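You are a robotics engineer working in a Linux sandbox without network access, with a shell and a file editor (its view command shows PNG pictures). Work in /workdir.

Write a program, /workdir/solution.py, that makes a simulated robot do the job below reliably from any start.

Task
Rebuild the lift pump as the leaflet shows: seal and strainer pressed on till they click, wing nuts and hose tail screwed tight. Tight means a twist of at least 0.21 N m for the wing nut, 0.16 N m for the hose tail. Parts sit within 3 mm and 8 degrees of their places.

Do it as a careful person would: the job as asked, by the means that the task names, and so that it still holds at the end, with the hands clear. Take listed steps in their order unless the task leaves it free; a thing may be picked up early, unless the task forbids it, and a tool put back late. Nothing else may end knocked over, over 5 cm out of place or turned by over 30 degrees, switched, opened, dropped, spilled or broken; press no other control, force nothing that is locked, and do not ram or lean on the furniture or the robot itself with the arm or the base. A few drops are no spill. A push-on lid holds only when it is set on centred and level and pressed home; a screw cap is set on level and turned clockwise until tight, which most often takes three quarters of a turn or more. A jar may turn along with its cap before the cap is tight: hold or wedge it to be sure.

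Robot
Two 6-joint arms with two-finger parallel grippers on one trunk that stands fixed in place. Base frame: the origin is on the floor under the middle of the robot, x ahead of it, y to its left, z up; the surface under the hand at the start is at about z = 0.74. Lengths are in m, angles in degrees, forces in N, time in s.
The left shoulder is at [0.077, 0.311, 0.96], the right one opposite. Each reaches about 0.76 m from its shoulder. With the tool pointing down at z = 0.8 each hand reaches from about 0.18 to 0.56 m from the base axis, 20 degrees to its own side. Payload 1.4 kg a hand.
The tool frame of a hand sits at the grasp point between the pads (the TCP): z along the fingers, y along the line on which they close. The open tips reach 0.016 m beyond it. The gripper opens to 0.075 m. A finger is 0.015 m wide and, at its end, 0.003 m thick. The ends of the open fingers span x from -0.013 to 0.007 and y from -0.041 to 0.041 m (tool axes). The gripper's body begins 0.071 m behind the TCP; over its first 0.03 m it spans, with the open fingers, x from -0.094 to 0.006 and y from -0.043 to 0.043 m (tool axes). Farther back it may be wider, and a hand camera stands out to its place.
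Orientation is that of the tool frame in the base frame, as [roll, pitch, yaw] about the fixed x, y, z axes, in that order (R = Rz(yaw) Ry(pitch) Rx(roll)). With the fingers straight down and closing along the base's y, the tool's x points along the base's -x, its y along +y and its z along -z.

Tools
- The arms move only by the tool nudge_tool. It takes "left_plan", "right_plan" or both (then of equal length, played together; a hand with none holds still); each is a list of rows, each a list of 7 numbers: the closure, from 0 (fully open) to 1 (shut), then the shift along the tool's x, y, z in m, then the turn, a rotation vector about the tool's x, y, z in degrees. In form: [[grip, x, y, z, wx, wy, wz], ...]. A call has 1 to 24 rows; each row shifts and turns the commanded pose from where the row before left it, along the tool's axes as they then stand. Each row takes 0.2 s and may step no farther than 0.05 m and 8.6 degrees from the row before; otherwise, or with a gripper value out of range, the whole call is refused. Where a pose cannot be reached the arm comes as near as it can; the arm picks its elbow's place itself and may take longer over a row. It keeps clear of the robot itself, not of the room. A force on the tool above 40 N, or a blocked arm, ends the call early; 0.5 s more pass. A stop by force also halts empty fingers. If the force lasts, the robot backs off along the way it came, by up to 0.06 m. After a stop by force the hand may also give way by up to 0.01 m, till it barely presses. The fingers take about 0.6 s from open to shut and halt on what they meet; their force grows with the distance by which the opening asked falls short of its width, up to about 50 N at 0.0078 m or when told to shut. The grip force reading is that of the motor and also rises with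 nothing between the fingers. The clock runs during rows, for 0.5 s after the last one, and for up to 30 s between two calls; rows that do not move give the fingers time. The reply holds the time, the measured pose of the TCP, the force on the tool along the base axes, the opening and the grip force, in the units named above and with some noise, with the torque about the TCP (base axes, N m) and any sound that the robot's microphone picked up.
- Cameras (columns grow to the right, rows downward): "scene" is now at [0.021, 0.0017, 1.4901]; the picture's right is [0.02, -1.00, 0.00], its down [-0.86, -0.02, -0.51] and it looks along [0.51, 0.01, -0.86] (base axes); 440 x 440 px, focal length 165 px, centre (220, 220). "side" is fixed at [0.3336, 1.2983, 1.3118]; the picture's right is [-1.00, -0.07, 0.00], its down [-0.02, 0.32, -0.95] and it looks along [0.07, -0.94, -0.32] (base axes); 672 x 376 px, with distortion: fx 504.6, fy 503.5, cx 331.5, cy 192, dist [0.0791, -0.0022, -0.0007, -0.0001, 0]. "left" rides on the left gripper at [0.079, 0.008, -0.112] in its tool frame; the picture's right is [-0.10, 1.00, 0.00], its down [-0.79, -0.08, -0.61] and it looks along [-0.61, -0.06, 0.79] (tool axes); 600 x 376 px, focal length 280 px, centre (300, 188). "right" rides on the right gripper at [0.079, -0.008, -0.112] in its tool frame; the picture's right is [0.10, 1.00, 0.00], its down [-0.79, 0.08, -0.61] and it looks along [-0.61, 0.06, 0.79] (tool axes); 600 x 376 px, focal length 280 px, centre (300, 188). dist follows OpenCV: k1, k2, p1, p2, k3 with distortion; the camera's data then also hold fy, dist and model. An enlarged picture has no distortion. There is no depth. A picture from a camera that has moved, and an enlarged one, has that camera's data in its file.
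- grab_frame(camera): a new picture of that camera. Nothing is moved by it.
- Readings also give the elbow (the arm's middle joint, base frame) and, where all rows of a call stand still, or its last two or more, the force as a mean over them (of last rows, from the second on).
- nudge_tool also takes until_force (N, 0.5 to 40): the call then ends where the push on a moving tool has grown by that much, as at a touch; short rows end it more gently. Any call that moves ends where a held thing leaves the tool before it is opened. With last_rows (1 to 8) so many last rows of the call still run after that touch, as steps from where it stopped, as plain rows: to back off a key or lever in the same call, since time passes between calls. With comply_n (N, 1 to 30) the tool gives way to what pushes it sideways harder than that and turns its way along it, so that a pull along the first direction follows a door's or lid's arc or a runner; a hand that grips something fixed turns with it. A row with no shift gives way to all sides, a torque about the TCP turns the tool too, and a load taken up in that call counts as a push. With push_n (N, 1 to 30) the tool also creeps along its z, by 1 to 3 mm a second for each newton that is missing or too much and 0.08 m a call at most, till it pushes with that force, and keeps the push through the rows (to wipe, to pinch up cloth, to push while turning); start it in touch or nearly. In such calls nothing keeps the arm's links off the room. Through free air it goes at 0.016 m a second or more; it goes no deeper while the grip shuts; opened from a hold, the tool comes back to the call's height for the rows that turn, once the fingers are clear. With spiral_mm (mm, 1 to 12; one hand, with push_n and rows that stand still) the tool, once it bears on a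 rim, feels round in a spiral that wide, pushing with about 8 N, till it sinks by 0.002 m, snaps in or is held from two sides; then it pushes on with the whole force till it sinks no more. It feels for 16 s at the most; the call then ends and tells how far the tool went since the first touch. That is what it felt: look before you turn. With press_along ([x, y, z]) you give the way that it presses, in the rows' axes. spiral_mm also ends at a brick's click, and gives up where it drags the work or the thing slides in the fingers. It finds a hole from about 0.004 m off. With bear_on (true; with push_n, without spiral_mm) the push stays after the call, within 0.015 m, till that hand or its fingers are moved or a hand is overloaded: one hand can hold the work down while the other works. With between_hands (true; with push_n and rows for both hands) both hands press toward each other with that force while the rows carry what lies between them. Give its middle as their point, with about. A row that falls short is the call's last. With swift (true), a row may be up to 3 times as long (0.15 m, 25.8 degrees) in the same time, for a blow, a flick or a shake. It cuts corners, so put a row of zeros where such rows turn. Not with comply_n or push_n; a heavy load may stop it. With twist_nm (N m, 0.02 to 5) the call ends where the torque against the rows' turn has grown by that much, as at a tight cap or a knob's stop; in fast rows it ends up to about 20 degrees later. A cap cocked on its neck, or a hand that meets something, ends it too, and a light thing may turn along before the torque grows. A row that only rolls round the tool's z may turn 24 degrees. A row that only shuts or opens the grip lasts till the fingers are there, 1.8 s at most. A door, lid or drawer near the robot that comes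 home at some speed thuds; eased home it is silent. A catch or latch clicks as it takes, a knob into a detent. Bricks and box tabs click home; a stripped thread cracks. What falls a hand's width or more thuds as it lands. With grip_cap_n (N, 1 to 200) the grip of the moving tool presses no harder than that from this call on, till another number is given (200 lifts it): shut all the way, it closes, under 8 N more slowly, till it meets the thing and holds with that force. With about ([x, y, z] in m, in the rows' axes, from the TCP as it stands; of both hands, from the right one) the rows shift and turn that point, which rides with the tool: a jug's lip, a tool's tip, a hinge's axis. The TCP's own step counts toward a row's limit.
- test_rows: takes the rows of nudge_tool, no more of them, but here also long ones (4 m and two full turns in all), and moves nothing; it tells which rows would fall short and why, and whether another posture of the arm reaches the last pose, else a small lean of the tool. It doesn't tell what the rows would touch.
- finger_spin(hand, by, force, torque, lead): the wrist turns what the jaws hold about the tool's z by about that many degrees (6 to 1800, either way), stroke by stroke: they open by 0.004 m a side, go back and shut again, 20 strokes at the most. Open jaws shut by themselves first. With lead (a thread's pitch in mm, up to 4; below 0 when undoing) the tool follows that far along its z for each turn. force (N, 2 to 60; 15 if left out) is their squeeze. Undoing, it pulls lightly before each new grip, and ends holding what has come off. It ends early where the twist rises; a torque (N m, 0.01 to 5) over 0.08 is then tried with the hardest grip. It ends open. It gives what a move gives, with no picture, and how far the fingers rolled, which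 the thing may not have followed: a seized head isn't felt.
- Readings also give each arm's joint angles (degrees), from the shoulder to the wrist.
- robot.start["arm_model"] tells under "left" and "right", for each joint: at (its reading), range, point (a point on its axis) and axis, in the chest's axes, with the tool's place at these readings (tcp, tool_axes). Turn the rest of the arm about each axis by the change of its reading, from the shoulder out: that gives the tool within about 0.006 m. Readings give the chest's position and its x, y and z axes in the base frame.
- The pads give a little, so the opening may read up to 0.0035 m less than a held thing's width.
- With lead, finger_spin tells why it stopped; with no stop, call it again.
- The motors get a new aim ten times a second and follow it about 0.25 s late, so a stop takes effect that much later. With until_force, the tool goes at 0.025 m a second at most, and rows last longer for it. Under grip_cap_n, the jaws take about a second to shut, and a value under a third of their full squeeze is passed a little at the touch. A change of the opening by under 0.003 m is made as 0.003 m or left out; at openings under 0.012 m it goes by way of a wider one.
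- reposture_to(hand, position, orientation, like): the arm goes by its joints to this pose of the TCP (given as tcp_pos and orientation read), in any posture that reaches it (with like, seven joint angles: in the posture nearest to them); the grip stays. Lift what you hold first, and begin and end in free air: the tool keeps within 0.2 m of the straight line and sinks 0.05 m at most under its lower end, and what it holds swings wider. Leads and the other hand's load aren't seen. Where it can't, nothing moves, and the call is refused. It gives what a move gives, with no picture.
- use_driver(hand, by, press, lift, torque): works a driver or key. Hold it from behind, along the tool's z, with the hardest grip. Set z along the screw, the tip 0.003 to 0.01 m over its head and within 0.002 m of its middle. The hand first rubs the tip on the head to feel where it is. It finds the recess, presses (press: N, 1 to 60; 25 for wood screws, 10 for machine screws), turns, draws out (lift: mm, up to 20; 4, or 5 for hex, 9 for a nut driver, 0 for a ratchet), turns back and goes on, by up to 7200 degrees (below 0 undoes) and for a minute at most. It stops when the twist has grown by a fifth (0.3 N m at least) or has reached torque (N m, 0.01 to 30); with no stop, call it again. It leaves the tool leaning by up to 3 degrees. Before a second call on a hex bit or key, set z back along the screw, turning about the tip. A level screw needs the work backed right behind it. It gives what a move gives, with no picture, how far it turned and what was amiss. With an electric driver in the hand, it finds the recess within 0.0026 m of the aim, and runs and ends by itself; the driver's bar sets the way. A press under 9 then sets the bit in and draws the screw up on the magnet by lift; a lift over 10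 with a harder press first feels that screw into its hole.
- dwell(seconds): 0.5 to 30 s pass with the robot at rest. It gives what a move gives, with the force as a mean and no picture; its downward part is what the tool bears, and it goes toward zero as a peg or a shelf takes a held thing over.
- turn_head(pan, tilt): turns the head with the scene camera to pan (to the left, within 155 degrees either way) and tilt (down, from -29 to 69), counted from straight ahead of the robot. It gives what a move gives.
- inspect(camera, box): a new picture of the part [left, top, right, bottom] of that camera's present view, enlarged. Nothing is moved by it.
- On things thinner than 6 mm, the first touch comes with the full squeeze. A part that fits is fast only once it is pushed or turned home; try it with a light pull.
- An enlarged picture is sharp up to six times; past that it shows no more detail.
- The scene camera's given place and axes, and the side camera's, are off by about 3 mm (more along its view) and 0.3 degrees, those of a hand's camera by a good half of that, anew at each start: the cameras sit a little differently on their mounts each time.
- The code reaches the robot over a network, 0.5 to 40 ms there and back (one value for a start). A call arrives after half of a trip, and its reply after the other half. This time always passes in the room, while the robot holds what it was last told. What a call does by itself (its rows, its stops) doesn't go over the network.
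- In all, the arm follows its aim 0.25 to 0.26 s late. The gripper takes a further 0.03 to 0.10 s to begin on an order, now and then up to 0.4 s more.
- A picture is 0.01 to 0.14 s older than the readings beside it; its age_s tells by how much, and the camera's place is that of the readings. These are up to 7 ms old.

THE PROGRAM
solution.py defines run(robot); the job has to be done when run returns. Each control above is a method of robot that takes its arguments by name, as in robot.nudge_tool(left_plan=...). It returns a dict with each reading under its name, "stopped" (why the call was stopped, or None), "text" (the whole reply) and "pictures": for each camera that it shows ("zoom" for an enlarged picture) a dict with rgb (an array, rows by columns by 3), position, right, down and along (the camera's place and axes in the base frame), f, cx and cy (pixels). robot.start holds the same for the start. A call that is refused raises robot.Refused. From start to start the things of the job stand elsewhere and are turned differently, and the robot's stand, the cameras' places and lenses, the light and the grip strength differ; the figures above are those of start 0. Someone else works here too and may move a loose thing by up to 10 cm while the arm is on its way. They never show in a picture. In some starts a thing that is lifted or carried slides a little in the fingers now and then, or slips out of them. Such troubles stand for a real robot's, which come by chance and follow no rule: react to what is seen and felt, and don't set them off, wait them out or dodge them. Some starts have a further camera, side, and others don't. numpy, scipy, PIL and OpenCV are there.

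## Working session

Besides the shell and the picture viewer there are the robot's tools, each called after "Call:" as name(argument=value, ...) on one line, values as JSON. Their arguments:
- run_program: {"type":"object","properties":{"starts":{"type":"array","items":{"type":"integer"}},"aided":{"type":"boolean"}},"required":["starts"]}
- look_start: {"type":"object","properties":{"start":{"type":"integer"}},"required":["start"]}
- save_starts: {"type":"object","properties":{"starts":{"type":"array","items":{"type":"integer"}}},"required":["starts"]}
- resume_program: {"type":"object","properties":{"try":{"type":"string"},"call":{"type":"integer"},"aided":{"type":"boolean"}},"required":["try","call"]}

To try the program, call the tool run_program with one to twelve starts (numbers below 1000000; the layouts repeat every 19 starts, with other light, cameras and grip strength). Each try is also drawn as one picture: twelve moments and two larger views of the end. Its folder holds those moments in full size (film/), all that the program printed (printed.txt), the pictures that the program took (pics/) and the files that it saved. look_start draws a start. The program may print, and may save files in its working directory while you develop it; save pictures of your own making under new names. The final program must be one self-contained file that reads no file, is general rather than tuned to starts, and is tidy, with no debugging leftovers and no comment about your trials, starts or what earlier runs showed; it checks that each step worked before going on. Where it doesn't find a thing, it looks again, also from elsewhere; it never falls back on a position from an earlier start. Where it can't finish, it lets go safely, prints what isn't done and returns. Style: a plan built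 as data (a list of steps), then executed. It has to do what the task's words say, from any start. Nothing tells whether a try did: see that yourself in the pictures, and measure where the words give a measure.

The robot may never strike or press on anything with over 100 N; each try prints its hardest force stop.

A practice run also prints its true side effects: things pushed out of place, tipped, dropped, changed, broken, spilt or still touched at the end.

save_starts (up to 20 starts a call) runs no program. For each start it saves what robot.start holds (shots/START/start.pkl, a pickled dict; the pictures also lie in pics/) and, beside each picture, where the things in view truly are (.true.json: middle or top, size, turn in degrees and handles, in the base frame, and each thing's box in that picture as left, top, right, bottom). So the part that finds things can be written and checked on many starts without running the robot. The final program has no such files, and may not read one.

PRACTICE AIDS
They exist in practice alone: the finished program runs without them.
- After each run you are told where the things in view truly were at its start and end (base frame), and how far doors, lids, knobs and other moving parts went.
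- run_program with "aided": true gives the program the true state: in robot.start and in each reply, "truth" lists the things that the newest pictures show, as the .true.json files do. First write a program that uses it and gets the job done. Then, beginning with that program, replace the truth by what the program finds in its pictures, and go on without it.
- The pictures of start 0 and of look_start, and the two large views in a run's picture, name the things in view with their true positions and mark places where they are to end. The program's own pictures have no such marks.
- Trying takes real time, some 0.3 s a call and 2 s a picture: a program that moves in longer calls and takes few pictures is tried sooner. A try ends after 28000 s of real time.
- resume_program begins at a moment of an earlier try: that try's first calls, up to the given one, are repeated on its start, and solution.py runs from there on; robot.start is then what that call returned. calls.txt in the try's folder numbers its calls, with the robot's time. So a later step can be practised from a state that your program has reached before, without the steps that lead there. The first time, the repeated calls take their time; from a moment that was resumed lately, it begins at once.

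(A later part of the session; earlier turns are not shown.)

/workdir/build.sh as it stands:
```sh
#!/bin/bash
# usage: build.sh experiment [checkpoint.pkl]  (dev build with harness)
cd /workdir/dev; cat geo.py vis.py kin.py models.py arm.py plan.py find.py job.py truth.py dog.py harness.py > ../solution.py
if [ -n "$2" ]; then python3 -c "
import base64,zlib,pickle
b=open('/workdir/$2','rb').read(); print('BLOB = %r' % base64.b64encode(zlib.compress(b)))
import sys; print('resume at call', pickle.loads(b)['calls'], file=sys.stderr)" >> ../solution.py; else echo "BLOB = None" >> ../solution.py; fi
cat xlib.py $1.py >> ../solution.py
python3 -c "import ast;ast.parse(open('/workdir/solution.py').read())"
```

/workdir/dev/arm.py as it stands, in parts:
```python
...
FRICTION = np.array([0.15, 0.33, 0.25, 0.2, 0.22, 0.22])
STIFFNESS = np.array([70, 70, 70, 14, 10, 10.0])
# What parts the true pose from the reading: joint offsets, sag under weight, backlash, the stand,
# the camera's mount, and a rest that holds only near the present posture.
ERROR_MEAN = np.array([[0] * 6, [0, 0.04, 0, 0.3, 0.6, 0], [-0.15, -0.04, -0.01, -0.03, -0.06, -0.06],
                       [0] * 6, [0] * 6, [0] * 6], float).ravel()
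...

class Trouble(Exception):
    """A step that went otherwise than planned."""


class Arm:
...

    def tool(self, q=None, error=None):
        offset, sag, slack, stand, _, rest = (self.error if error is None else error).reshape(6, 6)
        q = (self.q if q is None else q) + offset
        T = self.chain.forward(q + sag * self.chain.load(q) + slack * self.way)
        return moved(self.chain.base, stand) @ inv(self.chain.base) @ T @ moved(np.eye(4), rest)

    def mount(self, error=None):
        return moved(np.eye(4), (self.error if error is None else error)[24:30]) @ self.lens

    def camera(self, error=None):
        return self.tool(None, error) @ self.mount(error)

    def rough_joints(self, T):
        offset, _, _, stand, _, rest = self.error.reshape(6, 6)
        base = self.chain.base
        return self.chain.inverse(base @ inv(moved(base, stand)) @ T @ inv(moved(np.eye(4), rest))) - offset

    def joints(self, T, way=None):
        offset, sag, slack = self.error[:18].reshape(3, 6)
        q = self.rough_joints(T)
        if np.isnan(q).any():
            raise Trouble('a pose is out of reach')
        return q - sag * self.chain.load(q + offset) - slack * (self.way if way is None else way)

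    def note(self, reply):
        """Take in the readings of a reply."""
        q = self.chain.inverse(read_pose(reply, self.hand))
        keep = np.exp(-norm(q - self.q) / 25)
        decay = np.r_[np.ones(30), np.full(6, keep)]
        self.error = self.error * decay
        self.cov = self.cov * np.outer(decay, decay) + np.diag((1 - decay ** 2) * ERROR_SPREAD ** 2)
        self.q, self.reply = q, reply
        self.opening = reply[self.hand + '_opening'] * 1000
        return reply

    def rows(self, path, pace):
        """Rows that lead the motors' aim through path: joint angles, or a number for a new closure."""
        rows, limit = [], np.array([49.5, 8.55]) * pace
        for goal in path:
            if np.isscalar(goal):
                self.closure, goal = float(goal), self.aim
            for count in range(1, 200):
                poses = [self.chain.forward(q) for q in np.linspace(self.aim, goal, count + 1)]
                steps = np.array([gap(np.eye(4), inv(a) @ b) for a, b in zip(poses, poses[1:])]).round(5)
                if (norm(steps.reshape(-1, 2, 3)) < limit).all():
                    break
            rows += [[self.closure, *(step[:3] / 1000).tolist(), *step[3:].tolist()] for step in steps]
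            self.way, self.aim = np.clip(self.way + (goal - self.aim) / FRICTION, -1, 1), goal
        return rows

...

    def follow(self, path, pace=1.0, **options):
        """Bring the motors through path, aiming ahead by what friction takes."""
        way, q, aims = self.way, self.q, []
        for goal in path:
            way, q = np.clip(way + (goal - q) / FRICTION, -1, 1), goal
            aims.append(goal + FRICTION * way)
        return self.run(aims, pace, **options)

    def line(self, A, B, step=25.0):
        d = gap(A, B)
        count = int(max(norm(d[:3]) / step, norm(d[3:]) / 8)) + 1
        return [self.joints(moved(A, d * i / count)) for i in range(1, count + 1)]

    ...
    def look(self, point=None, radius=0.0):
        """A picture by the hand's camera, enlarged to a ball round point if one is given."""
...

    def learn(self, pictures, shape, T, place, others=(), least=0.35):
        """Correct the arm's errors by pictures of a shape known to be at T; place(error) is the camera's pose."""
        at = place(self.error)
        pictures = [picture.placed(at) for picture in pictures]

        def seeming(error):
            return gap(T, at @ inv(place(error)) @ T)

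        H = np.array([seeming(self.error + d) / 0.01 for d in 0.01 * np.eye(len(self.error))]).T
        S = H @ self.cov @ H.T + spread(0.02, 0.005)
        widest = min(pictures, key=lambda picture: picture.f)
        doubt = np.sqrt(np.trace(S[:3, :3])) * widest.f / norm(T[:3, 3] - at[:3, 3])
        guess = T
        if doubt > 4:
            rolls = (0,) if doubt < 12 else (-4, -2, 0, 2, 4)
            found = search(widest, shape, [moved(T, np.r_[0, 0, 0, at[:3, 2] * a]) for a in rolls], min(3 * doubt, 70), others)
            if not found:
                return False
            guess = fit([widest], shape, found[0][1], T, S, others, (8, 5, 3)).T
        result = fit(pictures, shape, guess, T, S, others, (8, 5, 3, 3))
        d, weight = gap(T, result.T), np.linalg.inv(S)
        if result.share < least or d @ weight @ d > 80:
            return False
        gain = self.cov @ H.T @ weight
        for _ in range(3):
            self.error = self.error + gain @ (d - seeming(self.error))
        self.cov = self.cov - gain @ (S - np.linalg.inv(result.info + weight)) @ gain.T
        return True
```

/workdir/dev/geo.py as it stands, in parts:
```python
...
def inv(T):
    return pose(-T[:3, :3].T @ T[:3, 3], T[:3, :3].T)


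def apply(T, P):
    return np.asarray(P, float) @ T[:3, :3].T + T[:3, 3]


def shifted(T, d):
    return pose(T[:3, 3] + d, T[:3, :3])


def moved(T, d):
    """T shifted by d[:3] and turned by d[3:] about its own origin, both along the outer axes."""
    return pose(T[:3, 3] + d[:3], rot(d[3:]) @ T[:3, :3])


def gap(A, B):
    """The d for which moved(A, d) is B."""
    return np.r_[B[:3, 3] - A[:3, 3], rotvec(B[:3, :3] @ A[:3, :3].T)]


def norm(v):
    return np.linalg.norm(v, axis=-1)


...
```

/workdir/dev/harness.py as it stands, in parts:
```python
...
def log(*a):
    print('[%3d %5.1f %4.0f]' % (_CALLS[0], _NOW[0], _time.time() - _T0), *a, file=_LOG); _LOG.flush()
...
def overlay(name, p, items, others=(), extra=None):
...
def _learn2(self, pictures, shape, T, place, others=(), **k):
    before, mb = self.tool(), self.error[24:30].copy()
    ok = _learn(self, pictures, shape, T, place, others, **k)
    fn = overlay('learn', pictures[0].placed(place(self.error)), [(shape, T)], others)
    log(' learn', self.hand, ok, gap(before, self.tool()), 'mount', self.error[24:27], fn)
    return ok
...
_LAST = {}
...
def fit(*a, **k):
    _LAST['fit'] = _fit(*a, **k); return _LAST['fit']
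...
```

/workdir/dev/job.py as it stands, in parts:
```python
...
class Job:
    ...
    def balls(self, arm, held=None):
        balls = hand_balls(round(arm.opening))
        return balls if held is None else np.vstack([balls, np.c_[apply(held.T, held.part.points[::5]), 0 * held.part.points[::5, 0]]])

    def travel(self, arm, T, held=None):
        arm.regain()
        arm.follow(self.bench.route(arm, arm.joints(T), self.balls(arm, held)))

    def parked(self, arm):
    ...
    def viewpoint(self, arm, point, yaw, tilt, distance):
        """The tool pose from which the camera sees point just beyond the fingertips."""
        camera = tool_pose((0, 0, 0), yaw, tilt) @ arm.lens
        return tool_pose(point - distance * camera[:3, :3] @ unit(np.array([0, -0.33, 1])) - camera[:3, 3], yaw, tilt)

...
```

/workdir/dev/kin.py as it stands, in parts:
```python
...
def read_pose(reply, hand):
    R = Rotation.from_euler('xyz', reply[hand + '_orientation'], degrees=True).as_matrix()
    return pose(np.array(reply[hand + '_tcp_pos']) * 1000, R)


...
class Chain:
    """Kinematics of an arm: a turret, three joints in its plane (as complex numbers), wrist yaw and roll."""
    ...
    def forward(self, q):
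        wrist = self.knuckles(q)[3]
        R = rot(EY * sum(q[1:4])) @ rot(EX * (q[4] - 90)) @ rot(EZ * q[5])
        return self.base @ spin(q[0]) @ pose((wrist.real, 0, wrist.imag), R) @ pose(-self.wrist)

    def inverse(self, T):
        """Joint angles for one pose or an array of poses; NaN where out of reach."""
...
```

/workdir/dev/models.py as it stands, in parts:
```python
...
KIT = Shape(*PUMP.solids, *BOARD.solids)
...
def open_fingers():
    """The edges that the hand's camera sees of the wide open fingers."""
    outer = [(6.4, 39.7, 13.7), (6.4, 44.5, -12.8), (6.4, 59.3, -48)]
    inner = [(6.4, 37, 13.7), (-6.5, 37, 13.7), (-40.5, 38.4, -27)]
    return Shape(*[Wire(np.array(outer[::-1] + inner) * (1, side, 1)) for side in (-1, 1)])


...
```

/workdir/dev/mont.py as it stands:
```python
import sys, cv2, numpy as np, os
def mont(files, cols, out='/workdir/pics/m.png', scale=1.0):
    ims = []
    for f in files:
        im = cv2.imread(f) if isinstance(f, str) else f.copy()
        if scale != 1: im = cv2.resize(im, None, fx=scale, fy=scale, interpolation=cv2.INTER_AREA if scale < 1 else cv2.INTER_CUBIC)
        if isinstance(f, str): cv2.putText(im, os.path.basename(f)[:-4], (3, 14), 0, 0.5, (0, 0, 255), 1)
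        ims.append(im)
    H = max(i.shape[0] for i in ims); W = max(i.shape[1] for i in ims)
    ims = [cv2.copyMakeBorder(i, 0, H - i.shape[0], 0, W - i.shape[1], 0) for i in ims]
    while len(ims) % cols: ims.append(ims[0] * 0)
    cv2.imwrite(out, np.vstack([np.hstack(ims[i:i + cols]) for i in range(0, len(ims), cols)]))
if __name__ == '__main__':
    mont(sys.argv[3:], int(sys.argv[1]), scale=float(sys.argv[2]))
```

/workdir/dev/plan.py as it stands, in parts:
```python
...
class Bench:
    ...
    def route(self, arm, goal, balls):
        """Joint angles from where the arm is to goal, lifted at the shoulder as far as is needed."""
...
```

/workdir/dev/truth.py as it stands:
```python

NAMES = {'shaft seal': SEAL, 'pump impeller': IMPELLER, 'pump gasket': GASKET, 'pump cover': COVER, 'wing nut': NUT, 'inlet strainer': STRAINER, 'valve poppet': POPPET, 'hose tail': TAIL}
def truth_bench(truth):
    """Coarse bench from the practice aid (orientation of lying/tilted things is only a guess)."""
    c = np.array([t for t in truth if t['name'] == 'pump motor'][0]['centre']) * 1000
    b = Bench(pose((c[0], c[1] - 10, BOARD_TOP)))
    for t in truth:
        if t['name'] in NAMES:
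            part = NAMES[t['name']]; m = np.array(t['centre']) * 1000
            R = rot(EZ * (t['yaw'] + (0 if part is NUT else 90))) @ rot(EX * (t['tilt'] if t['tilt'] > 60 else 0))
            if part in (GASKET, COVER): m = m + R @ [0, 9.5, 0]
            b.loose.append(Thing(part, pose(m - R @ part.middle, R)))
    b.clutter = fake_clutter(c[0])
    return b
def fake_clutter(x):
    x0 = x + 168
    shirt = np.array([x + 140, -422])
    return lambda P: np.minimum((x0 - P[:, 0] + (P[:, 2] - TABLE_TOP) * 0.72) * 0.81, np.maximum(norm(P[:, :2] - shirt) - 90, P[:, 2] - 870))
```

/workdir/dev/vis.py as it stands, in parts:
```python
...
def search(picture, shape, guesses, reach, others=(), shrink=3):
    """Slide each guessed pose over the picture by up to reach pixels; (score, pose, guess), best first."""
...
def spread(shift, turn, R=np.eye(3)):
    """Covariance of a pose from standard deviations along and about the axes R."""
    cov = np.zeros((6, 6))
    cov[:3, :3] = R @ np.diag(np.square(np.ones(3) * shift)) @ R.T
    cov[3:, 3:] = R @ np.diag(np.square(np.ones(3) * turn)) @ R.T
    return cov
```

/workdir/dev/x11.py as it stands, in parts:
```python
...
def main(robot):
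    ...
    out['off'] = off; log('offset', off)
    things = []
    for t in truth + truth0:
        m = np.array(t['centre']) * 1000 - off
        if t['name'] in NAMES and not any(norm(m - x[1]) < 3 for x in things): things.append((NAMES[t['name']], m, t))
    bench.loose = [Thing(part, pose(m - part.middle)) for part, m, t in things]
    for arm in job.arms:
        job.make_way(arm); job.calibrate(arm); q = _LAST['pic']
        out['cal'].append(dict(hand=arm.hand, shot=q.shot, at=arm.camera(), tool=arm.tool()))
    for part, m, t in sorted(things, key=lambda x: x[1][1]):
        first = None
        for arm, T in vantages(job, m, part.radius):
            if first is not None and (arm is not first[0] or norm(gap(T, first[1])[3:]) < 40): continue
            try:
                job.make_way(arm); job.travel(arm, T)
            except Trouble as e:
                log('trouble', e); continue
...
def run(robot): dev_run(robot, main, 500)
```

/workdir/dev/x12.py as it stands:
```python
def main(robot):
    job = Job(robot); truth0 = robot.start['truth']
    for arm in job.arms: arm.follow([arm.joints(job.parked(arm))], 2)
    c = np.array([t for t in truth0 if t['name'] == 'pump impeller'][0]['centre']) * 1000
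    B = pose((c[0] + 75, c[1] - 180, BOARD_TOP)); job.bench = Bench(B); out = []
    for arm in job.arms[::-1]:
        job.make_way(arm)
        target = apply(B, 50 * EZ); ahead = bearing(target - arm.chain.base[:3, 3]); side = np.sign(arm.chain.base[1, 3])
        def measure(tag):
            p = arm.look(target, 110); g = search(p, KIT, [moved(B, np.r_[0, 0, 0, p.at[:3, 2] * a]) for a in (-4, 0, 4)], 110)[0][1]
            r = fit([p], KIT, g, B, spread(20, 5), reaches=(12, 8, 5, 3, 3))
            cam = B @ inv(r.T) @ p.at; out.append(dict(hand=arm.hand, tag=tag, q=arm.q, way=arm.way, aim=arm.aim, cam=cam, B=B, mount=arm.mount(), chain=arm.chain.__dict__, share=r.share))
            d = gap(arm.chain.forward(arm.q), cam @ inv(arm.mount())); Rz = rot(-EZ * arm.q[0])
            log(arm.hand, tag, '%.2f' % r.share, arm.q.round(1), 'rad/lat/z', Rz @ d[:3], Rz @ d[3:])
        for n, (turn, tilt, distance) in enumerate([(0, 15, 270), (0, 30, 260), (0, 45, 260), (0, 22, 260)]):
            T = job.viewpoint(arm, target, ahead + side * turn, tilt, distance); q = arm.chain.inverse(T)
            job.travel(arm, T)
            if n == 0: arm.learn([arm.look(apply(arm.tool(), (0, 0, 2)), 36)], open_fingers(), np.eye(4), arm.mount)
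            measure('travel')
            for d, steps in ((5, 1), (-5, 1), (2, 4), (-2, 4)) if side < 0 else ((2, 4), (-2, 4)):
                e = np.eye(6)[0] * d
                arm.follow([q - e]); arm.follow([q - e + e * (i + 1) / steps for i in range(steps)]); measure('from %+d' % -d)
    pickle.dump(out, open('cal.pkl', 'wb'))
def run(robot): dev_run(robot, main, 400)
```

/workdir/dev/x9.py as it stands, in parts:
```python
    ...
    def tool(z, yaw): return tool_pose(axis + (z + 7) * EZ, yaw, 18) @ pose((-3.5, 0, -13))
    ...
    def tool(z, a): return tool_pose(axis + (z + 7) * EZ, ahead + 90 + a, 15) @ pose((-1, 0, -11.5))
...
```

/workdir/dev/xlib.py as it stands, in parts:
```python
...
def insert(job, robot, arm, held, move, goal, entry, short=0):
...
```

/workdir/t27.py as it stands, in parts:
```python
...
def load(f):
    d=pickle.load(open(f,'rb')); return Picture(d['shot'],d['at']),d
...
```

Call:
run_program(starts=[21], aided=true)

```text
start 21: the program ran to its end; ended at 67 s after 93 calls; force stops 0; side effects: none; picture: runs/025_start21/film.png
truly, at the start (base frame, m): pump impeller middle [0.42, 0.15, 0.769], turned -90.0 degrees; pump gasket middle [0.53, 0.134, 0.764], turned -90.0 degrees; pump cover middle [0.367, -0.227, 0.766], turned 114.0 degrees; valve poppet middle [0.519, 0.246, 0.773], turned -74.0 degrees; shaft seal middle [0.42, 0.085, 0.765], turned -90.0 degrees; wing nut middle [0.325, 0.088, 0.747], turned -122.0 degrees; wing nut middle [0.442, -0.339, 0.747], turned 68.0 degrees; wing nut middle [0.32, -0.054, 0.747], turned 82.0 degrees; inlet strainer middle [0.46, -0.215, 0.765], turned 76.0 degrees; hose tail middle [0.421, 0.287, 0.758], turned -1.0 degrees; pump motor middle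 [0.495, -0.02, 0.797], turned -90.0 degrees; lift pump kit board middle [0.495, -0.03, 0.753], turned -90.0 degrees
truly, at the end (base frame, m): pump impeller middle [0.42, 0.15, 0.769], turned -90.0 degrees; pump gasket middle [0.53, 0.134, 0.764], turned -90.0 degrees; pump cover middle [0.367, -0.227, 0.766], turned 114.0 degrees; valve poppet middle [0.519, 0.246, 0.773], turned -74.0 degrees; shaft seal middle [0.42, 0.085, 0.765], turned -90.0 degrees; wing nut middle [0.325, 0.088, 0.747], turned -122.0 degrees; wing nut middle [0.442, -0.339, 0.747], turned 68.0 degrees; wing nut middle [0.32, -0.054, 0.747], turned 82.0 degrees; inlet strainer middle [0.46, -0.215, 0.765], turned 76.0 degrees; hose tail middle [0.421, 0.287, 0.758], turned -1.0 degrees; pump motor middle [0.495, -0.02, 0.797], turned -90.0 degrees; lift pump kit board middle [0.495, -0.03, 0.753], turned -90.0 degrees; lift pump leaflet middle [0.766, -0.064, 0.873], turned -81.0 degrees; orange t-shirt middle [0.634, -0.472, 0.777], its own corners (two of the hem, then the upper outer ends) [[0.562, -0.471, 0.741], [0.633, -0.458, 0.742], [0.686, -0.561, 0.741], [0.585, -0.398, 0.742]], the middle of its top edge [0.723, -0.483, 0.745], 18% lying open
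```

```bash
cd /workdir; cut -c18-200 runs/023_start21/log.txt
```

```text
cut: runs/023_start21/log.txt: No such file or directory
```

```bash
cd /workdir; cut -c18-200 runs/025_start21/log.txt
```

```text
 learn right True [ 0. -0.  0.  0. -0.  0.] mount [ 0.16  1.41 -0.01] o001_learn
right travel 0.69 [31.7 40.4 57.6 66.2 90.1  0.3] rad/lat/z [-8.66 -7.32 -6.94] [-0.48  6.04 -2.85]
right from -5 0.68 [32.  41.  57.6 66.7 89.8  0. ] rad/lat/z [-8.9  -8.82 -6.89] [-0.56  6.11 -2.95]
right from +5 0.67 [31.5 40.9 58.  66.2 90.  -0.5] rad/lat/z [-8.94 -8.23 -7.3 ] [-0.44  6.19 -2.86]
right from -2 0.67 [31.7 41.  57.2 66.7 89.9  0.2] rad/lat/z [-9.11 -9.39 -7.08] [-0.51  6.1  -3.12]
right from +2 0.67 [31.7 40.9 57.5 66.6 90.1 -0.4] rad/lat/z [-9.1  -7.37 -6.88] [-0.5   6.06 -2.82]
right travel 0.68 [31.8 20.1 97.6 32.1 90.1  0.1] rad/lat/z [ -5.78 -11.45 -13.14] [ 0.19  6.08 -2.97]
right from -5 0.68 [31.8 20.3 97.9 31.9 89.6 -0.1] rad/lat/z [ -5.48 -11.51 -12.4 ] [ 0.21  5.98 -3.02]
right from +5 0.68 [31.7 20.3 98.  31.9 90.1 -0.3] rad/lat/z [ -5.57 -11.96 -12.97] [ 0.2   6.01 -3.02]
right from -2 0.68 [31.8 20.5 97.3 32.3 89.8 -0. ] rad/lat/z [ -5.7  -12.73 -12.57] [ 0.22  5.96 -3.19]
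right from +2 0.69 [31.8 20.4 97.8 31.9 89.9 -0.4] rad/lat/z [ -5.65 -10.83 -12.74] [ 0.28  6.   -2.88]
right travel 0.66 [ 31.5   7.6 126.5   0.5  90.   -0.2] rad/lat/z [ -3.16 -11.39 -19.41] [ 1.02  6.17 -2.67]
right from -5 0.65 [ 32.    8.2 126.4   1.   89.9   0.2] rad/lat/z [ -3.32 -13.44 -17.81] [ 1.17  5.91 -2.9 ]
right from +5 0.65 [ 31.8   7.6 126.8   1.   89.7  -0.4] rad/lat/z [ -3.25 -12.19 -18.4 ] [ 1.05  5.95 -2.67]
right from -2 0.65 [ 31.8   7.9 126.4   0.6  89.8   0.1] rad/lat/z [ -3.03 -13.32 -18.5 ] [ 1.05  6.03 -2.84]
right from +2 0.65 [ 31.7   7.9 126.7   0.8  89.6  -0.2] rad/lat/z [ -3.25 -11.28 -18.46] [ 1.06  6.   -2.55]
right travel 0.69 [31.4 30.1 78.8 48.7 89.6 -0.3] rad/lat/z [ -6.25 -12.44  -9.25] [-0.07  5.92 -3.2 ]
right from -5 0.67 [32.  30.8 78.6 48.9 90.1 -0. ] rad/lat/z [ -6.21 -11.08  -9.3 ] [-0.29  5.95 -3.13]
right from +5 0.69 [31.8 30.7 78.6 48.7 89.8 -0.3] rad/lat/z [ -6.5  -12.33  -9.44] [-0.25  6.02 -3.23]
right from -2 0.69 [31.9 30.7 78.2 49.1 90.   0.2] rad/lat/z [ -6.36 -12.78  -9.62] [-0.17  5.97 -3.26]
right from +2 0.69 [31.7 30.7 78.3 49.2 89.9 -0.4] rad/lat/z [ -6.09 -10.16  -8.89] [-0.23  5.92 -2.99]
 learn left True [-0. -0.  0. -0. -0.  0.] mount [-0.76  0.63 -1.61] o002_learn
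left travel 0.73 [-37.2  53.8  33.1  76.8  90.1   0.1] rad/lat/z [-7.74  4.66 -5.62] [0.41 3.54 1.11]
left from -2 0.74 [-36.8  55.5  31.1  78.2  90.3   0.6] rad/lat/z [-8.87  1.91 -5.02] [0.47 3.54 0.88]
left from +2 0.73 [-36.8  55.5  30.8  78.4  90.    0. ] rad/lat/z [-8.84  4.6  -5.28] [0.38 3.49 1.18]
left travel 0.75 [-37.2  27.3  85.7  35.3  90.1   0.2] rad/lat/z [6.17 7.41 4.55] [0.16 1.24 1.31]
left from -2 0.72 [-37.   28.   87.3  34.8  90.1   0.3] rad/lat/z [-4.39  5.61 -7.14] [0.1  3.41 0.95]
left from +2 0.71 [-37.   27.9  86.5  35.6  90.2  -0.1] rad/lat/z [-4.37  8.44 -7.63] [0.09 3.46 1.33]
left travel 0.68 [-37.2  14.3 117.9   2.   89.9   0. ] rad/lat/z [ -2.45   8.3  -10.89] [-0.25  3.61  1.16]
left from -2 0.66 [-36.9  14.7 118.1   2.5  90.1   0.1] rad/lat/z [ -2.34   5.94 -10.33] [-0.2   3.47  0.92]
left from +2 0.66 [-37.   14.6 117.9   2.4  89.9   0.1] rad/lat/z [ -2.25   8.41 -10.7 ] [-0.25  3.47  1.21]
left travel 0.71 [-37.1  39.   64.2  54.3  90.4   0. ] rad/lat/z [-4.75  8.78 -5.33] [0.26 3.25 1.31]
left from -2 0.71 [-37.   39.6  64.6  54.1  89.9   0.2] rad/lat/z [-4.94  5.86 -5.62] [0.36 3.4  1.04]
left from +2 0.72 [-36.9  39.4  63.7  54.8  90.1   0.2] rad/lat/z [-4.98  8.24 -5.4 ] [0.25 3.41 1.4 ]
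```

```bash
cd /workdir/dev; python3 - <<'EOF'
s = open('x12.py').read()
a = s.index("        for n, (turn"); b = s.index("    pickle.dump")
s = s[:a] + '''        for n, (turn, tilt, distance) in enumerate([(0, t, 260) for t in (12, 14, 16, 18, 20, 22, 25, 28)] + [(0, 22, d) for d in (200, 220, 240, 280, 300, 320, 350)]):
            T = job.viewpoint(arm, target, ahead + side * turn, tilt, distance); q = arm.chain.inverse(T); e = np.eye(6)[0] * 2
            if np.isnan(q).any(): continue
            job.travel(arm, arm.tool(q - e))
            if n == 0: arm.learn([arm.look(apply(arm.tool(), (0, 0, 2)), 36)], open_fingers(), np.eye(4), arm.mount)
            arm.follow([q - e, q - e] + [q - e + e * (i + 1) / 4 for i in range(4)]); measure('tilt %d dist %d tcp %s' % (tilt, distance, T[:3, 3].round(0)))
        break
''' + s[b:]
s = s.replace("cam = B @", "overlay('m', p, [(KIT, r.T)]); cam = B @")
open('x12.py', 'w').write(s)
EOF
cd ..; ./build.sh x12
```

```text
(no output)
```

Call:
run_program(starts=[21], aided=true)

```text
start 21: the program ran to its end; ended at 44 s after 48 calls; force stops 0; side effects: none; picture: runs/026_start21/film.png
truly, at the start (base frame, m): pump impeller middle [0.42, 0.15, 0.769], turned -90.0 degrees; pump gasket middle [0.53, 0.134, 0.764], turned -90.0 degrees; pump cover middle [0.367, -0.227, 0.766], turned 114.0 degrees; valve poppet middle [0.519, 0.246, 0.773], turned -74.0 degrees; shaft seal middle [0.42, 0.085, 0.765], turned -90.0 degrees; wing nut middle [0.325, 0.088, 0.747], turned -122.0 degrees; wing nut middle [0.442, -0.339, 0.747], turned 68.0 degrees; wing nut middle [0.32, -0.054, 0.747], turned 82.0 degrees; inlet strainer middle [0.46, -0.215, 0.765], turned 76.0 degrees; hose tail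 middle [0.421, 0.287, 0.758], turned -1.0 degrees; pump motor middle [0.495, -0.02, 0.797], turned -90.0 degrees; lift pump kit board middle [0.495, -0.03, 0.753], turned -90.0 degrees
truly, at the end (base frame, m): pump impeller middle [0.42, 0.15, 0.769], turned -90.0 degrees; pump gasket middle [0.53, 0.134, 0.764], turned -90.0 degrees; pump cover middle [0.367, -0.227, 0.766], turned 114.0 degrees; valve poppet middle [0.519, 0.246, 0.773], turned -74.0 degrees; shaft seal middle [0.42, 0.085, 0.765], turned -90.0 degrees; wing nut middle [0.325, 0.088, 0.747], turned -122.0 degrees; wing nut middle [0.442, -0.339, 0.747], turned 68.0 degrees; wing nut middle [0.32, -0.054, 0.747], turned 82.0 degrees; inlet strainer middle [0.46, -0.215, 0.765], turned 76.0 degrees; hose tail middle [0.421, 0.287, 0.758], turned -1.0 degrees; pump motor middle [0.495, -0.02, 0.797], turned -90.0 degrees; lift pump kit board middle [0.495, -0.03, 0.753], turned -90.0 degrees; lift pump leaflet middle [0.766, -0.064, 0.873], turned -81.0 degrees
```

```bash
cd /workdir; cut -c18-200 $(ls -d runs/*_start21 | tail -1)/log.txt
```

```text
 learn right True [ 0. -0.  0.  0. -0. -0.] mount [ 0.14  1.41 -0.01] o001_learn
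right tilt 12 dist 260 tcp [465. -49. 933.] 0.67 [31.8 50.  42.8 75.3 89.8 -0.3] rad/lat/z [-15.02  -1.41  -6.95] [-0.52  6.38 -2.58]
right tilt 14 dist 260 tcp [461. -52. 931.] 0.66 [31.8 44.5 52.6 68.8 89.9 -0.2] rad/lat/z [-11.32  -6.29  -6.79] [-0.5   6.24 -2.87]
right tilt 16 dist 260 tcp [457. -54. 930.] 0.67 [31.9 40.5 60.9 62.8 90.2 -0. ] rad/lat/z [ -7.91 -11.16  -6.99] [-0.43  6.05 -3.15]
right tilt 18 dist 260 tcp [454. -56. 928.] 0.69 [31.7 37.  67.  58.4 90.  -0.1] rad/lat/z [ -6.8  -12.36  -7.72] [-0.44  5.99 -3.25]
right tilt 20 dist 260 tcp [450. -58. 926.] 0.68 [31.9 33.6 73.4 53.  90.  -0.2] rad/lat/z [ -6.69 -12.56  -8.69] [-0.25  6.02 -3.21]
right tilt 22 dist 260 tcp [446. -61. 924.] 0.68 [31.7 30.5 78.8 49.  89.9  0.1] rad/lat/z [ -6.41 -12.64  -9.25] [-0.19  6.   -3.28]
right tilt 25 dist 260 tcp [441. -64. 921.] 0.69 [31.6 26.4 86.4 42.6 89.8 -0.2] rad/lat/z [ -6.26 -11.68 -10.55] [-0.04  5.95 -3.09]
right tilt 28 dist 260 tcp [436. -67. 918.] 0.67 [31.9 22.7 93.2 36.2 90.  -0.1] rad/lat/z [ -6.15 -13.16 -12.23] [ 0.27  6.08 -3.27]
right tilt 22 dist 200 tcp [479. -38. 880.] 0.65 [32.1 42.  70.7 45.5 90.   0.2] rad/lat/z [ -7.   -13.52  -9.74] [-0.22  6.04 -3.3 ]
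right tilt 22 dist 220 tcp [468. -46. 894.] 0.67 [32.  37.9 73.8 46.7 90.1  0. ] rad/lat/z [ -6.8  -13.12  -9.59] [-0.12  6.05 -3.27]
right tilt 22 dist 240 tcp [457. -53. 909.] 0.69 [31.7 34.3 76.4 47.6 89.8 -0.2] rad/lat/z [ -6.65 -13.04  -9.55] [-0.17  6.03 -3.22]
right tilt 22 dist 280 tcp [435. -68. 939.] 0.68 [31.7 27.  80.5 50.4 89.9 -0.2] rad/lat/z [ -6.32 -12.49  -9.18] [-0.2   5.99 -3.27]
right tilt 22 dist 300 tcp [425. -76. 954.] 0.69 [31.6 24.  81.7 52.7 89.6 -0.4] rad/lat/z [ -6.36 -12.11  -8.9 ] [-0.2   6.   -3.25]
right tilt 22 dist 320 tcp [414. -83. 969.] 0.72 [31.6 20.8 82.6 54.7 89.8 -0.4] rad/lat/z [ -6.18 -12.37  -8.83] [-0.22  5.95 -3.36]
right tilt 22 dist 350 tcp [397. -94. 992.] 0.72 [31.3 16.3 83.6 58.5 89.6 -0.6] rad/lat/z [ -6.25 -11.4   -8.62] [-0.25  5.92 -3.35]
```

```bash
cd /workdir; cat > t38.py <<'EOF'
import sys; sys.path.insert(0,'/workdir/dev')
from off import *
for d in ('026', '025'):
    for v in pickle.load(open(f'runs/{d}_start21/cal.pkl', 'rb')):
        if d == '025' and v['tag'] != 'from -2': continue
        c = Chain.__new__(Chain); c.__dict__.update(v['chain']); T = v['cam'] @ inv(v['mount'])
        dq = c.inverse(T) - v['q']; print(v['hand'], v['q'].round(1), dq, '%.2f' % dq[1:4].sum(), 'base', gap(c.forward(v['q']), T)[:3])
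EOF
python3 t38.py
```

```text
right [31.8 50.  42.8 75.3 89.8 -0.3] [-0.08  5.26 -7.95  9.08  0.9   2.39] 6.39 base [-12.03  -9.1   -6.95]
right [31.8 44.5 52.6 68.8 89.9 -0.2] [-0.64  5.44 -8.18  8.99  0.95  2.09] 6.25 base [ -6.32 -11.31  -6.79]
right [31.9 40.5 60.9 62.8 90.2 -0. ] [-1.23  5.62 -8.31  8.76  0.91  1.76] 6.07 base [ -0.83 -13.66  -6.99]
right [31.7 37.  67.  58.4 90.  -0.1] [-1.36  5.36 -7.63  8.26  0.98  1.7 ] 6.00 base [  0.72 -14.09  -7.72]
right [31.9 33.6 73.4 53.  90.  -0.2] [-1.44  5.01 -6.8   7.81  0.83  1.59] 6.02 base [  0.95 -14.2   -8.69]
right [31.7 30.5 78.8 49.  89.9  0.1] [-1.47  4.79 -6.25  7.47  0.84  1.63] 6.01 base [  1.19 -14.13  -9.25]
right [31.6 26.4 86.4 42.6 89.8 -0.2] [-1.39  4.48 -5.47  6.95  0.73  1.54] 5.95 base [  0.8  -13.22 -10.55]
right [31.9 22.7 93.2 36.2 90.  -0.1] [-1.69  4.44 -5.11  6.75  0.5   1.51] 6.09 base [  1.73 -14.42 -12.23]
right [32.1 42.  70.7 45.5 90.   0.2] [-1.44  5.25 -7.77  8.57  0.88  1.67] 6.05 base [  1.25 -15.18  -9.74]
right [32.  37.9 73.8 46.7 90.1  0. ] [-1.47  5.08 -7.21  8.19  0.76  1.64] 6.06 base [  1.18 -14.73  -9.59]
right [31.7 34.3 76.4 47.6 89.8 -0.2] [-1.48  4.92 -6.69  7.81  0.8   1.57] 6.04 base [  1.19 -14.59  -9.55]
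right [31.7 27.  80.5 50.4 89.9 -0.2] [-1.48  4.69 -5.89  7.2   0.85  1.6 ] 6.00 base [  1.18 -13.95  -9.18]
right [31.6 24.  81.7 52.7 89.6 -0.4] [-1.49  4.6  -5.54  6.94  0.83  1.58] 6.00 base [  0.92 -13.65  -8.9 ]
right [31.6 20.8 82.6 54.7 89.8 -0.4] [-1.55  4.51 -5.22  6.66  0.87  1.61] 5.95 base [  1.21 -13.77  -8.83]
right [31.3 16.3 83.6 58.5 89.6 -0.6] [-1.49  4.34 -4.65  6.23  0.9   1.66] 5.92 base [  0.58 -12.99  -8.62]
right [31.7 41.  57.2 66.7 89.9  0.2] [-1.01  5.51 -8.08  8.68  0.99  1.94] 6.11 base [ -2.8  -12.78  -7.08]
right [31.8 20.5 97.3 32.3 89.8 -0. ] [-1.6   4.3  -4.84  6.51  0.6   1.47] 5.96 base [  1.86 -13.82 -12.57]
right [ 31.8   7.9 126.4   0.6  89.8   0.1] [-2.07  4.39 -4.01  5.65 -0.18  1.21] 6.04 base [  4.45 -12.92 -18.5 ]
right [31.9 30.7 78.2 49.1 90.   0.2] [-1.49  4.8  -6.24  7.42  0.81  1.6 ] 5.98 base [  1.36 -14.21  -9.62]
left [-36.8  55.5  31.1  78.2  90.3   0.6] [ 0.07  4.12 -6.95  6.37 -0.64 -0.69] 3.54 base [-5.95  6.84 -5.02]
left [-37.   28.   87.3  34.8  90.1   0.3] [ 0.62  2.24 -2.78  3.96 -0.26 -0.24] 3.41 base [-0.13  7.13 -7.14]
left [-36.9  14.7 118.1   2.5  90.1   0.1] [ 0.81  2.24 -2.35  3.58  0.06 -0.2 ] 3.47 base [  1.7    6.15 -10.33]
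left [-37.   39.6  64.6  54.1  89.9   0.2] [ 0.55  2.7  -3.82  4.52 -0.52 -0.33] 3.40 base [-0.42  7.65 -5.62]
```

```bash
cd /workdir; cat > t39.py <<'EOF'
import sys; sys.path.insert(0,'/workdir/dev')
from off import *
from scipy.optimize import least_squares
D = pickle.load(open('calviews.pkl', 'rb'))
for V in D.values():
    for v in V: v['way'] = np.zeros(6); v['sd'] = 0.8
for d in ('026', '025'):
    for v in pickle.load(open(f'runs/{d}_start21/cal.pkl', 'rb')):
        if d == '025' and v['tag'] not in ('from -2', 'from +2'): continue
        v['sd'] = 0.3; D[21, v['hand']].append(v)
def jac(c, q):
    T = c.forward(q); return np.array([gap(T, c.forward(q + d)) / 0.01 for d in 0.01 * np.eye(6)]).T
sd = np.r_[[1.5, 1.5, 1.5, 4, 3, 3], [0.001, 0.08, 0.12, 0.3, 0.6, 0.8], [2, 2, 4, 0.7, 1, 0.7], [1, 1, 1, .2, .2, .2], [15, 15, 15], [2], [0.05] * 6]
for mode in ('inf', 'two', 'two3', 'exact'):
  print(mode)
  for key, V in D.items():
    c = Chain.__new__(Chain); c.__dict__.update(V[0]['chain'])
    def res(e):
        R = []
        for v in V:
            q = v['q'] + e[:6]; q = q + (e[6:12] + ERROR_MEAN[6:12]) * c.load(q) + (ERROR_MEAN[12:18] + e[28:34]) * v['way']
            dq = np.linalg.solve(jac(c, q), np.r_[e[24:27], 0, 0, 0])
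            size = dict(inf=np.abs(dq).max(), exact=np.abs(dq).max(), two=norm(dq) / 1.25, two3=norm(dq[:3]) / 1.15)[mode]
            s = min(1, (8 + e[27]) / max(size, 1e-9))
            T = c.forward(q + s * dq) if mode != 'exact' else shifted(c.forward(q), s * e[24:27])
            at = moved(c.base, e[12:18]) @ inv(c.base) @ T @ moved(np.eye(4), e[18:24]) @ v['mount']
            R.append(gap(v['B'], v['cam'] @ inv(at) @ v['B']) / [v['sd'], v['sd'], .4, .15, .15, .15])
        return np.r_[np.ravel(R), e / sd]
    x0 = np.zeros(len(sd)); x0[24] = 10
    s = least_squares(res, x0, x_scale=sd, max_nfev=25)
    print('  ', key, len(V), '%5.0f' % (2 * s.cost), s.x[:6].round(1), 'c', s.x[24:27].round(1), 'L %.1f' % (8 + s.x[27]), 'stand', s.x[12:18].round(1), 'sag', (s.x[6:12] + ERROR_MEAN[6:12])[1:5])
    if mode != 'inf' and key == (21, 'right'): break
EOF
timeout 550 python3 t39.py
```

```text
inf
   (21, 'left') 12    36 [-0.   0.2 -0.3  3.3 -0.3 -1.2] c [11.9  1.9  2.1] L 7.4 stand [ 0.8 -1.3 -4.   0.3 -0.2 -0. ] sag [0.   0.02 0.12 0.93]
   (21, 'right') 29   201 [ 0.4 -0.8  0.4  5.8  0.3  3.5] c [ 33.1 -10.1   2.8] L 11.0 stand [-4.8  8.5 -8.5 -0.4 -0.4  0.1] sag [0.06 0.01 0.57 0.55]
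   (19, 'left') 4     8 [ 0.  -0.4  0.1 -1.9  0.4  2.3] c [-7.2 -0.3 -0.2] L 8.0 stand [-0.1  0.1 -0.2  0.1 -0.   0. ] sag [0.01 0.01 0.3  0.73]
   (19, 'right') 5    14 [0.6 0.  0.8 4.2 1.3 1.7] c [19.1 -3.1  2. ] L 8.7 stand [ 0.8  0.3 -2.5 -0.3 -0.1  0.1] sag [-0.01 -0.01  0.25  0.56]
   (20, 'left') 5    17 [ 0.1  0.6  0.5  2.6 -1.   1.2] c [11.6 -4.  -0.9] L 8.0 stand [ 0.2 -0.1  0.2  0.2 -0.8  0. ] sag [-0.02  0.02  0.51  0.19]
   (20, 'right') 3    10 [ 0.9  0.8  0.   0.   1.7 -1.3] c [ 3.5 -3.5 -0.9] L 8.0 stand [-0.  -0.1 -0.2 -0.3 -0.6  0.2] sag [-0.02 -0.07  0.53  0.56]
   (22, 'left') 4     7 [ 0.4  0.  -0.  -0.9  2.2 -1.9] c [-3.3  5.5 -0.3] L 8.0 stand [-0.   0.1 -0.   0.4 -0.3  0.1] sag [ 0.02 -0.02  0.35  0.81]
   (22, 'right') 4     8 [-0.3 -0.1  0.2  0.1 -2.   1.6] c [ 0.7 -5.  -1.6] L 8.0 stand [-0.  -0.1 -0.1 -0.5 -0.6 -0.1] sag [ 0.02 -0.    0.29  0.52]
two
   (21, 'left') 12    36 [-0.   0.2 -0.3  3.3 -0.3 -1.2] c [11.9  1.9  2.1] L 7.4 stand [ 0.8 -1.3 -4.   0.3 -0.2 -0. ] sag [0.   0.02 0.12 0.92]
   (21, 'right') 29   215 [ 0.4 -0.9  0.2  5.8  0.3  3.5] c [ 34.4 -10.    3.1] L 11.9 stand [-5.6  8.7 -8.9 -0.4 -0.5  0.1] sag [0.07 0.05 0.6  0.61]
two3
   (21, 'left') 12    36 [-0.   0.2 -0.3  3.3 -0.3 -1.2] c [12.   1.9  2.1] L 7.4 stand [ 0.8 -1.3 -4.   0.3 -0.2 -0. ] sag [0.01 0.02 0.12 0.92]
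   (21, 'right') 29   214 [ 0.4 -0.9  0.3  5.8  0.3  3.5] c [ 34.2 -10.3   3.1] L 11.7 stand [-5.5  8.7 -8.8 -0.4 -0.4  0.1] sag [0.06 0.03 0.59 0.52]
exact
   (21, 'left') 12    35 [-0.   0.2 -0.3  3.4 -0.4 -1.2] c [12.2  1.5  2.3] L 7.6 stand [ 0.2 -0.6 -4.7  0.2 -0.3 -0. ] sag [ 0.01 -0.    0.14  0.93]
   (21, 'right') 29   195 [ 0.4 -0.3  0.5  5.9  0.4  3.4] c [ 33.7 -12.2   3.1] L 10.8 stand [-7.1  8.  -7.8 -0.3 -0.4  0.1] sag [ 0.05 -0.06  0.28  0.58]
```

```bash
cd /workdir/dev; python3 - <<'EOF'
s = open('arm.py').read()
a = s.index("# What parts the true pose"); b = s.index("class Trouble")
s = s[:a] + '''ELBOW_KNEES = np.array([66, 56, 46])
# What parts the true pose from the reading: joint offsets, sag under weight, backlash, the stand, the
# camera's mount, a rest that holds only near the present posture, and a drift as the elbow stretches.
ERROR_MEAN = np.r_[[0] * 6, 0, 0.02, 0, 0.3, 0.6, 0, -0.15, -0.04, -0.01, -0.03, -0.06, -0.06, [0] * 27]
ERROR_SPREAD = np.r_[1, 1, 1, 3.5, 2, 2, 0, 0.06, 0.1, 0.3, 0.6, 0.8, [0.04] * 6, 14, 7, 5, 0.7, 1, 0.7,
                     [1.6] * 3, [0.2] * 3, [0.45] * 3, [0.08] * 3, [0.25, 0.15, 0.06] * 3]
MOUNT, REST = slice(24, 30), slice(30, 36)


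''' + s[b:]
a = s.index("    def tool(self"); b = s.index("    def rows(self")
s = s[:a] + '''    def tool(self, q=None, error=None):
        q, error = self.q if q is None else q, self.error if error is None else error
        offset, sag, slack, stand, _, rest = error[:36].reshape(6, 6)
        T = self.chain.forward(q + offset + sag * self.chain.load(q + offset) + slack * self.way)
        T = moved(self.chain.base, stand) @ inv(self.chain.base) @ T @ moved(np.eye(4), rest)
        return shifted(T, np.maximum(ELBOW_KNEES - q[2], 0) @ error[36:].reshape(3, 3))

    def mount(self, error=None):
        return moved(np.eye(4), (self.error if error is None else error)[MOUNT]) @ self.lens

    def camera(self, error=None):
        return self.tool(None, error) @ self.mount(error)

    def rough_joints(self, T, rounds=1):
        """Joint readings for one tool pose or an array of them, but for sag and backlash."""
        offset, _, _, stand, _, rest = self.error[:36].reshape(6, 6)
        level = self.chain.base @ inv(moved(self.chain.base, stand))
        T, drift = T @ inv(moved(np.eye(4), rest)), np.zeros(np.shape(T))
        for _ in range(rounds + 1):
            q = self.chain.inverse(level @ (T - drift)) - offset
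            drift[..., :3, 3] = np.maximum(ELBOW_KNEES - q[..., 2:3], 0) @ self.error[36:].reshape(3, 3)
            if not drift.any():
                break
        return q

    def joints(self, T, way=None):
        offset, sag, slack = self.error[:18].reshape(3, 6)
        q = self.rough_joints(T, 6)
        if np.isnan(q).any():
            raise Trouble('a pose is out of reach')
        return q - sag * self.chain.load(q + offset) - slack * (self.way if way is None else way)

    def note(self, reply):
        """Take in the readings of a reply."""
        q = self.chain.inverse(read_pose(reply, self.hand))
        decay = np.ones(len(self.error))
        decay[REST] = np.exp(-norm(q - self.q) / 25)
        self.error = self.error * decay
        self.cov = self.cov * np.outer(decay, decay) + np.diag((1 - decay ** 2) * ERROR_SPREAD ** 2)
        self.q, self.reply = q, reply
        self.opening = reply[self.hand + '_opening'] * 1000
        return reply

''' + s[b:]
a = s.index("    def follow(self"); b = s.index("    def line(self")
s = s[:a] + '''    def follow(self, path, pace=1.0, ease=True, **options):
        """Bring the motors through path, aiming ahead by what friction takes, and come to rest gently."""
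        way, q, aims = self.way, self.q, []
        last = path[-1] - [q, *path][-2]
        size = np.abs(last).max()
        brakes = [path[-1] - last * short / size for short in (1.3, 0.4) if ease and size > 1.5 * short]
        for goal in [*path[:-1], *brakes, path[-1]]:
            way, q = np.clip(way + (goal - q) / FRICTION, -1, 1), goal
            aims.append(goal + FRICTION * way)
        return self.run(aims, pace, **options)

''' + s[b:]
s = s.replace("if (norm(steps.reshape(-1, 2, 3)) < limit).all():", "if (norm(steps.reshape(-1, 2, 3)) < limit).all() and np.abs(goal - self.aim).max() < 14 * pace * count:")
a = s.index("        S = H @ self.cov @ H.T"); 
s = s[:a] + '''        widest = min(pictures, key=lambda picture: picture.f)
        surprise = np.zeros(len(self.error))
        surprise[REST] = 5, 5, 5, 0.5, 0.5, 0.5
        for cov, needed in ((self.cov, least), (self.cov + np.diag(surprise ** 2), least + 0.1)):
            S = H @ cov @ H.T + spread(0.02, 0.005)
            doubt = np.sqrt(np.trace(S[:3, :3])) * widest.f / norm(T[:3, 3] - at[:3, 3])
            guess = T
            if doubt > 3:
                rolls = (0,) if doubt < 20 else (-6, -4, -2, 0, 2, 4, 6)
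                found = search(widest, shape, [moved(T, np.r_[0, 0, 0, at[:3, 2] * a]) for a in rolls], min(3 * doubt, 80), others)
                guess = fit([widest], shape, found[0][1], T, S, others, (8, 5, 3)).T if found else T
            result = fit(pictures, shape, guess, T, S, others, (8, 5, 3, 3))
            d, weight = gap(T, result.T), np.linalg.inv(S)
            if result.share > needed and d @ weight @ d < 50:
                gain = cov @ H.T @ weight
                for _ in range(3):
                    self.error = self.error + gain @ (d - seeming(self.error))
                self.cov = cov - gain @ (S - np.linalg.inv(result.info + weight)) @ gain.T
                return True
        return False
'''
s = s.replace("least=0.35):", "least=0.4):")
open('arm.py', 'w').write(s)
s = open('job.py').read()
s = s.replace('''        arm.follow(self.bench.route(arm, arm.joints(T), self.balls(arm, held)))
''', '''        goal = arm.joints(T)
        short = np.eye(6)[0] * np.clip(goal[0] - arm.q[0], -1, 1)
        arm.follow([*self.bench.route(arm, goal - short, self.balls(arm, held)), goal - short, goal - short / 2, goal])
''')
open('job.py', 'w').write(s)
s = open('harness.py').read()
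s = s.replace("log(' learn', self.hand, ok, gap(before, self.tool()), 'mount', self.error[24:27], fn)", "log(' learn', self.hand, ok, '%.2f' % _LAST['fit'].share, gap(before, self.tool()), 'q3 %.0f' % self.q[2], 'rest', self.error[30:33], fn)")
open('harness.py', 'w').write(s)
s = open('x11.py').read()
s = s.replace("out['cal'].append(", "log(arm.error[:36].reshape(6, 6)[[0, 3]].ravel(), arm.error[36:]); out['cal'].append(")
open('x11.py', 'w').write(s)
EOF
cd ..; ./build.sh x11
```

```text
(no output)
```

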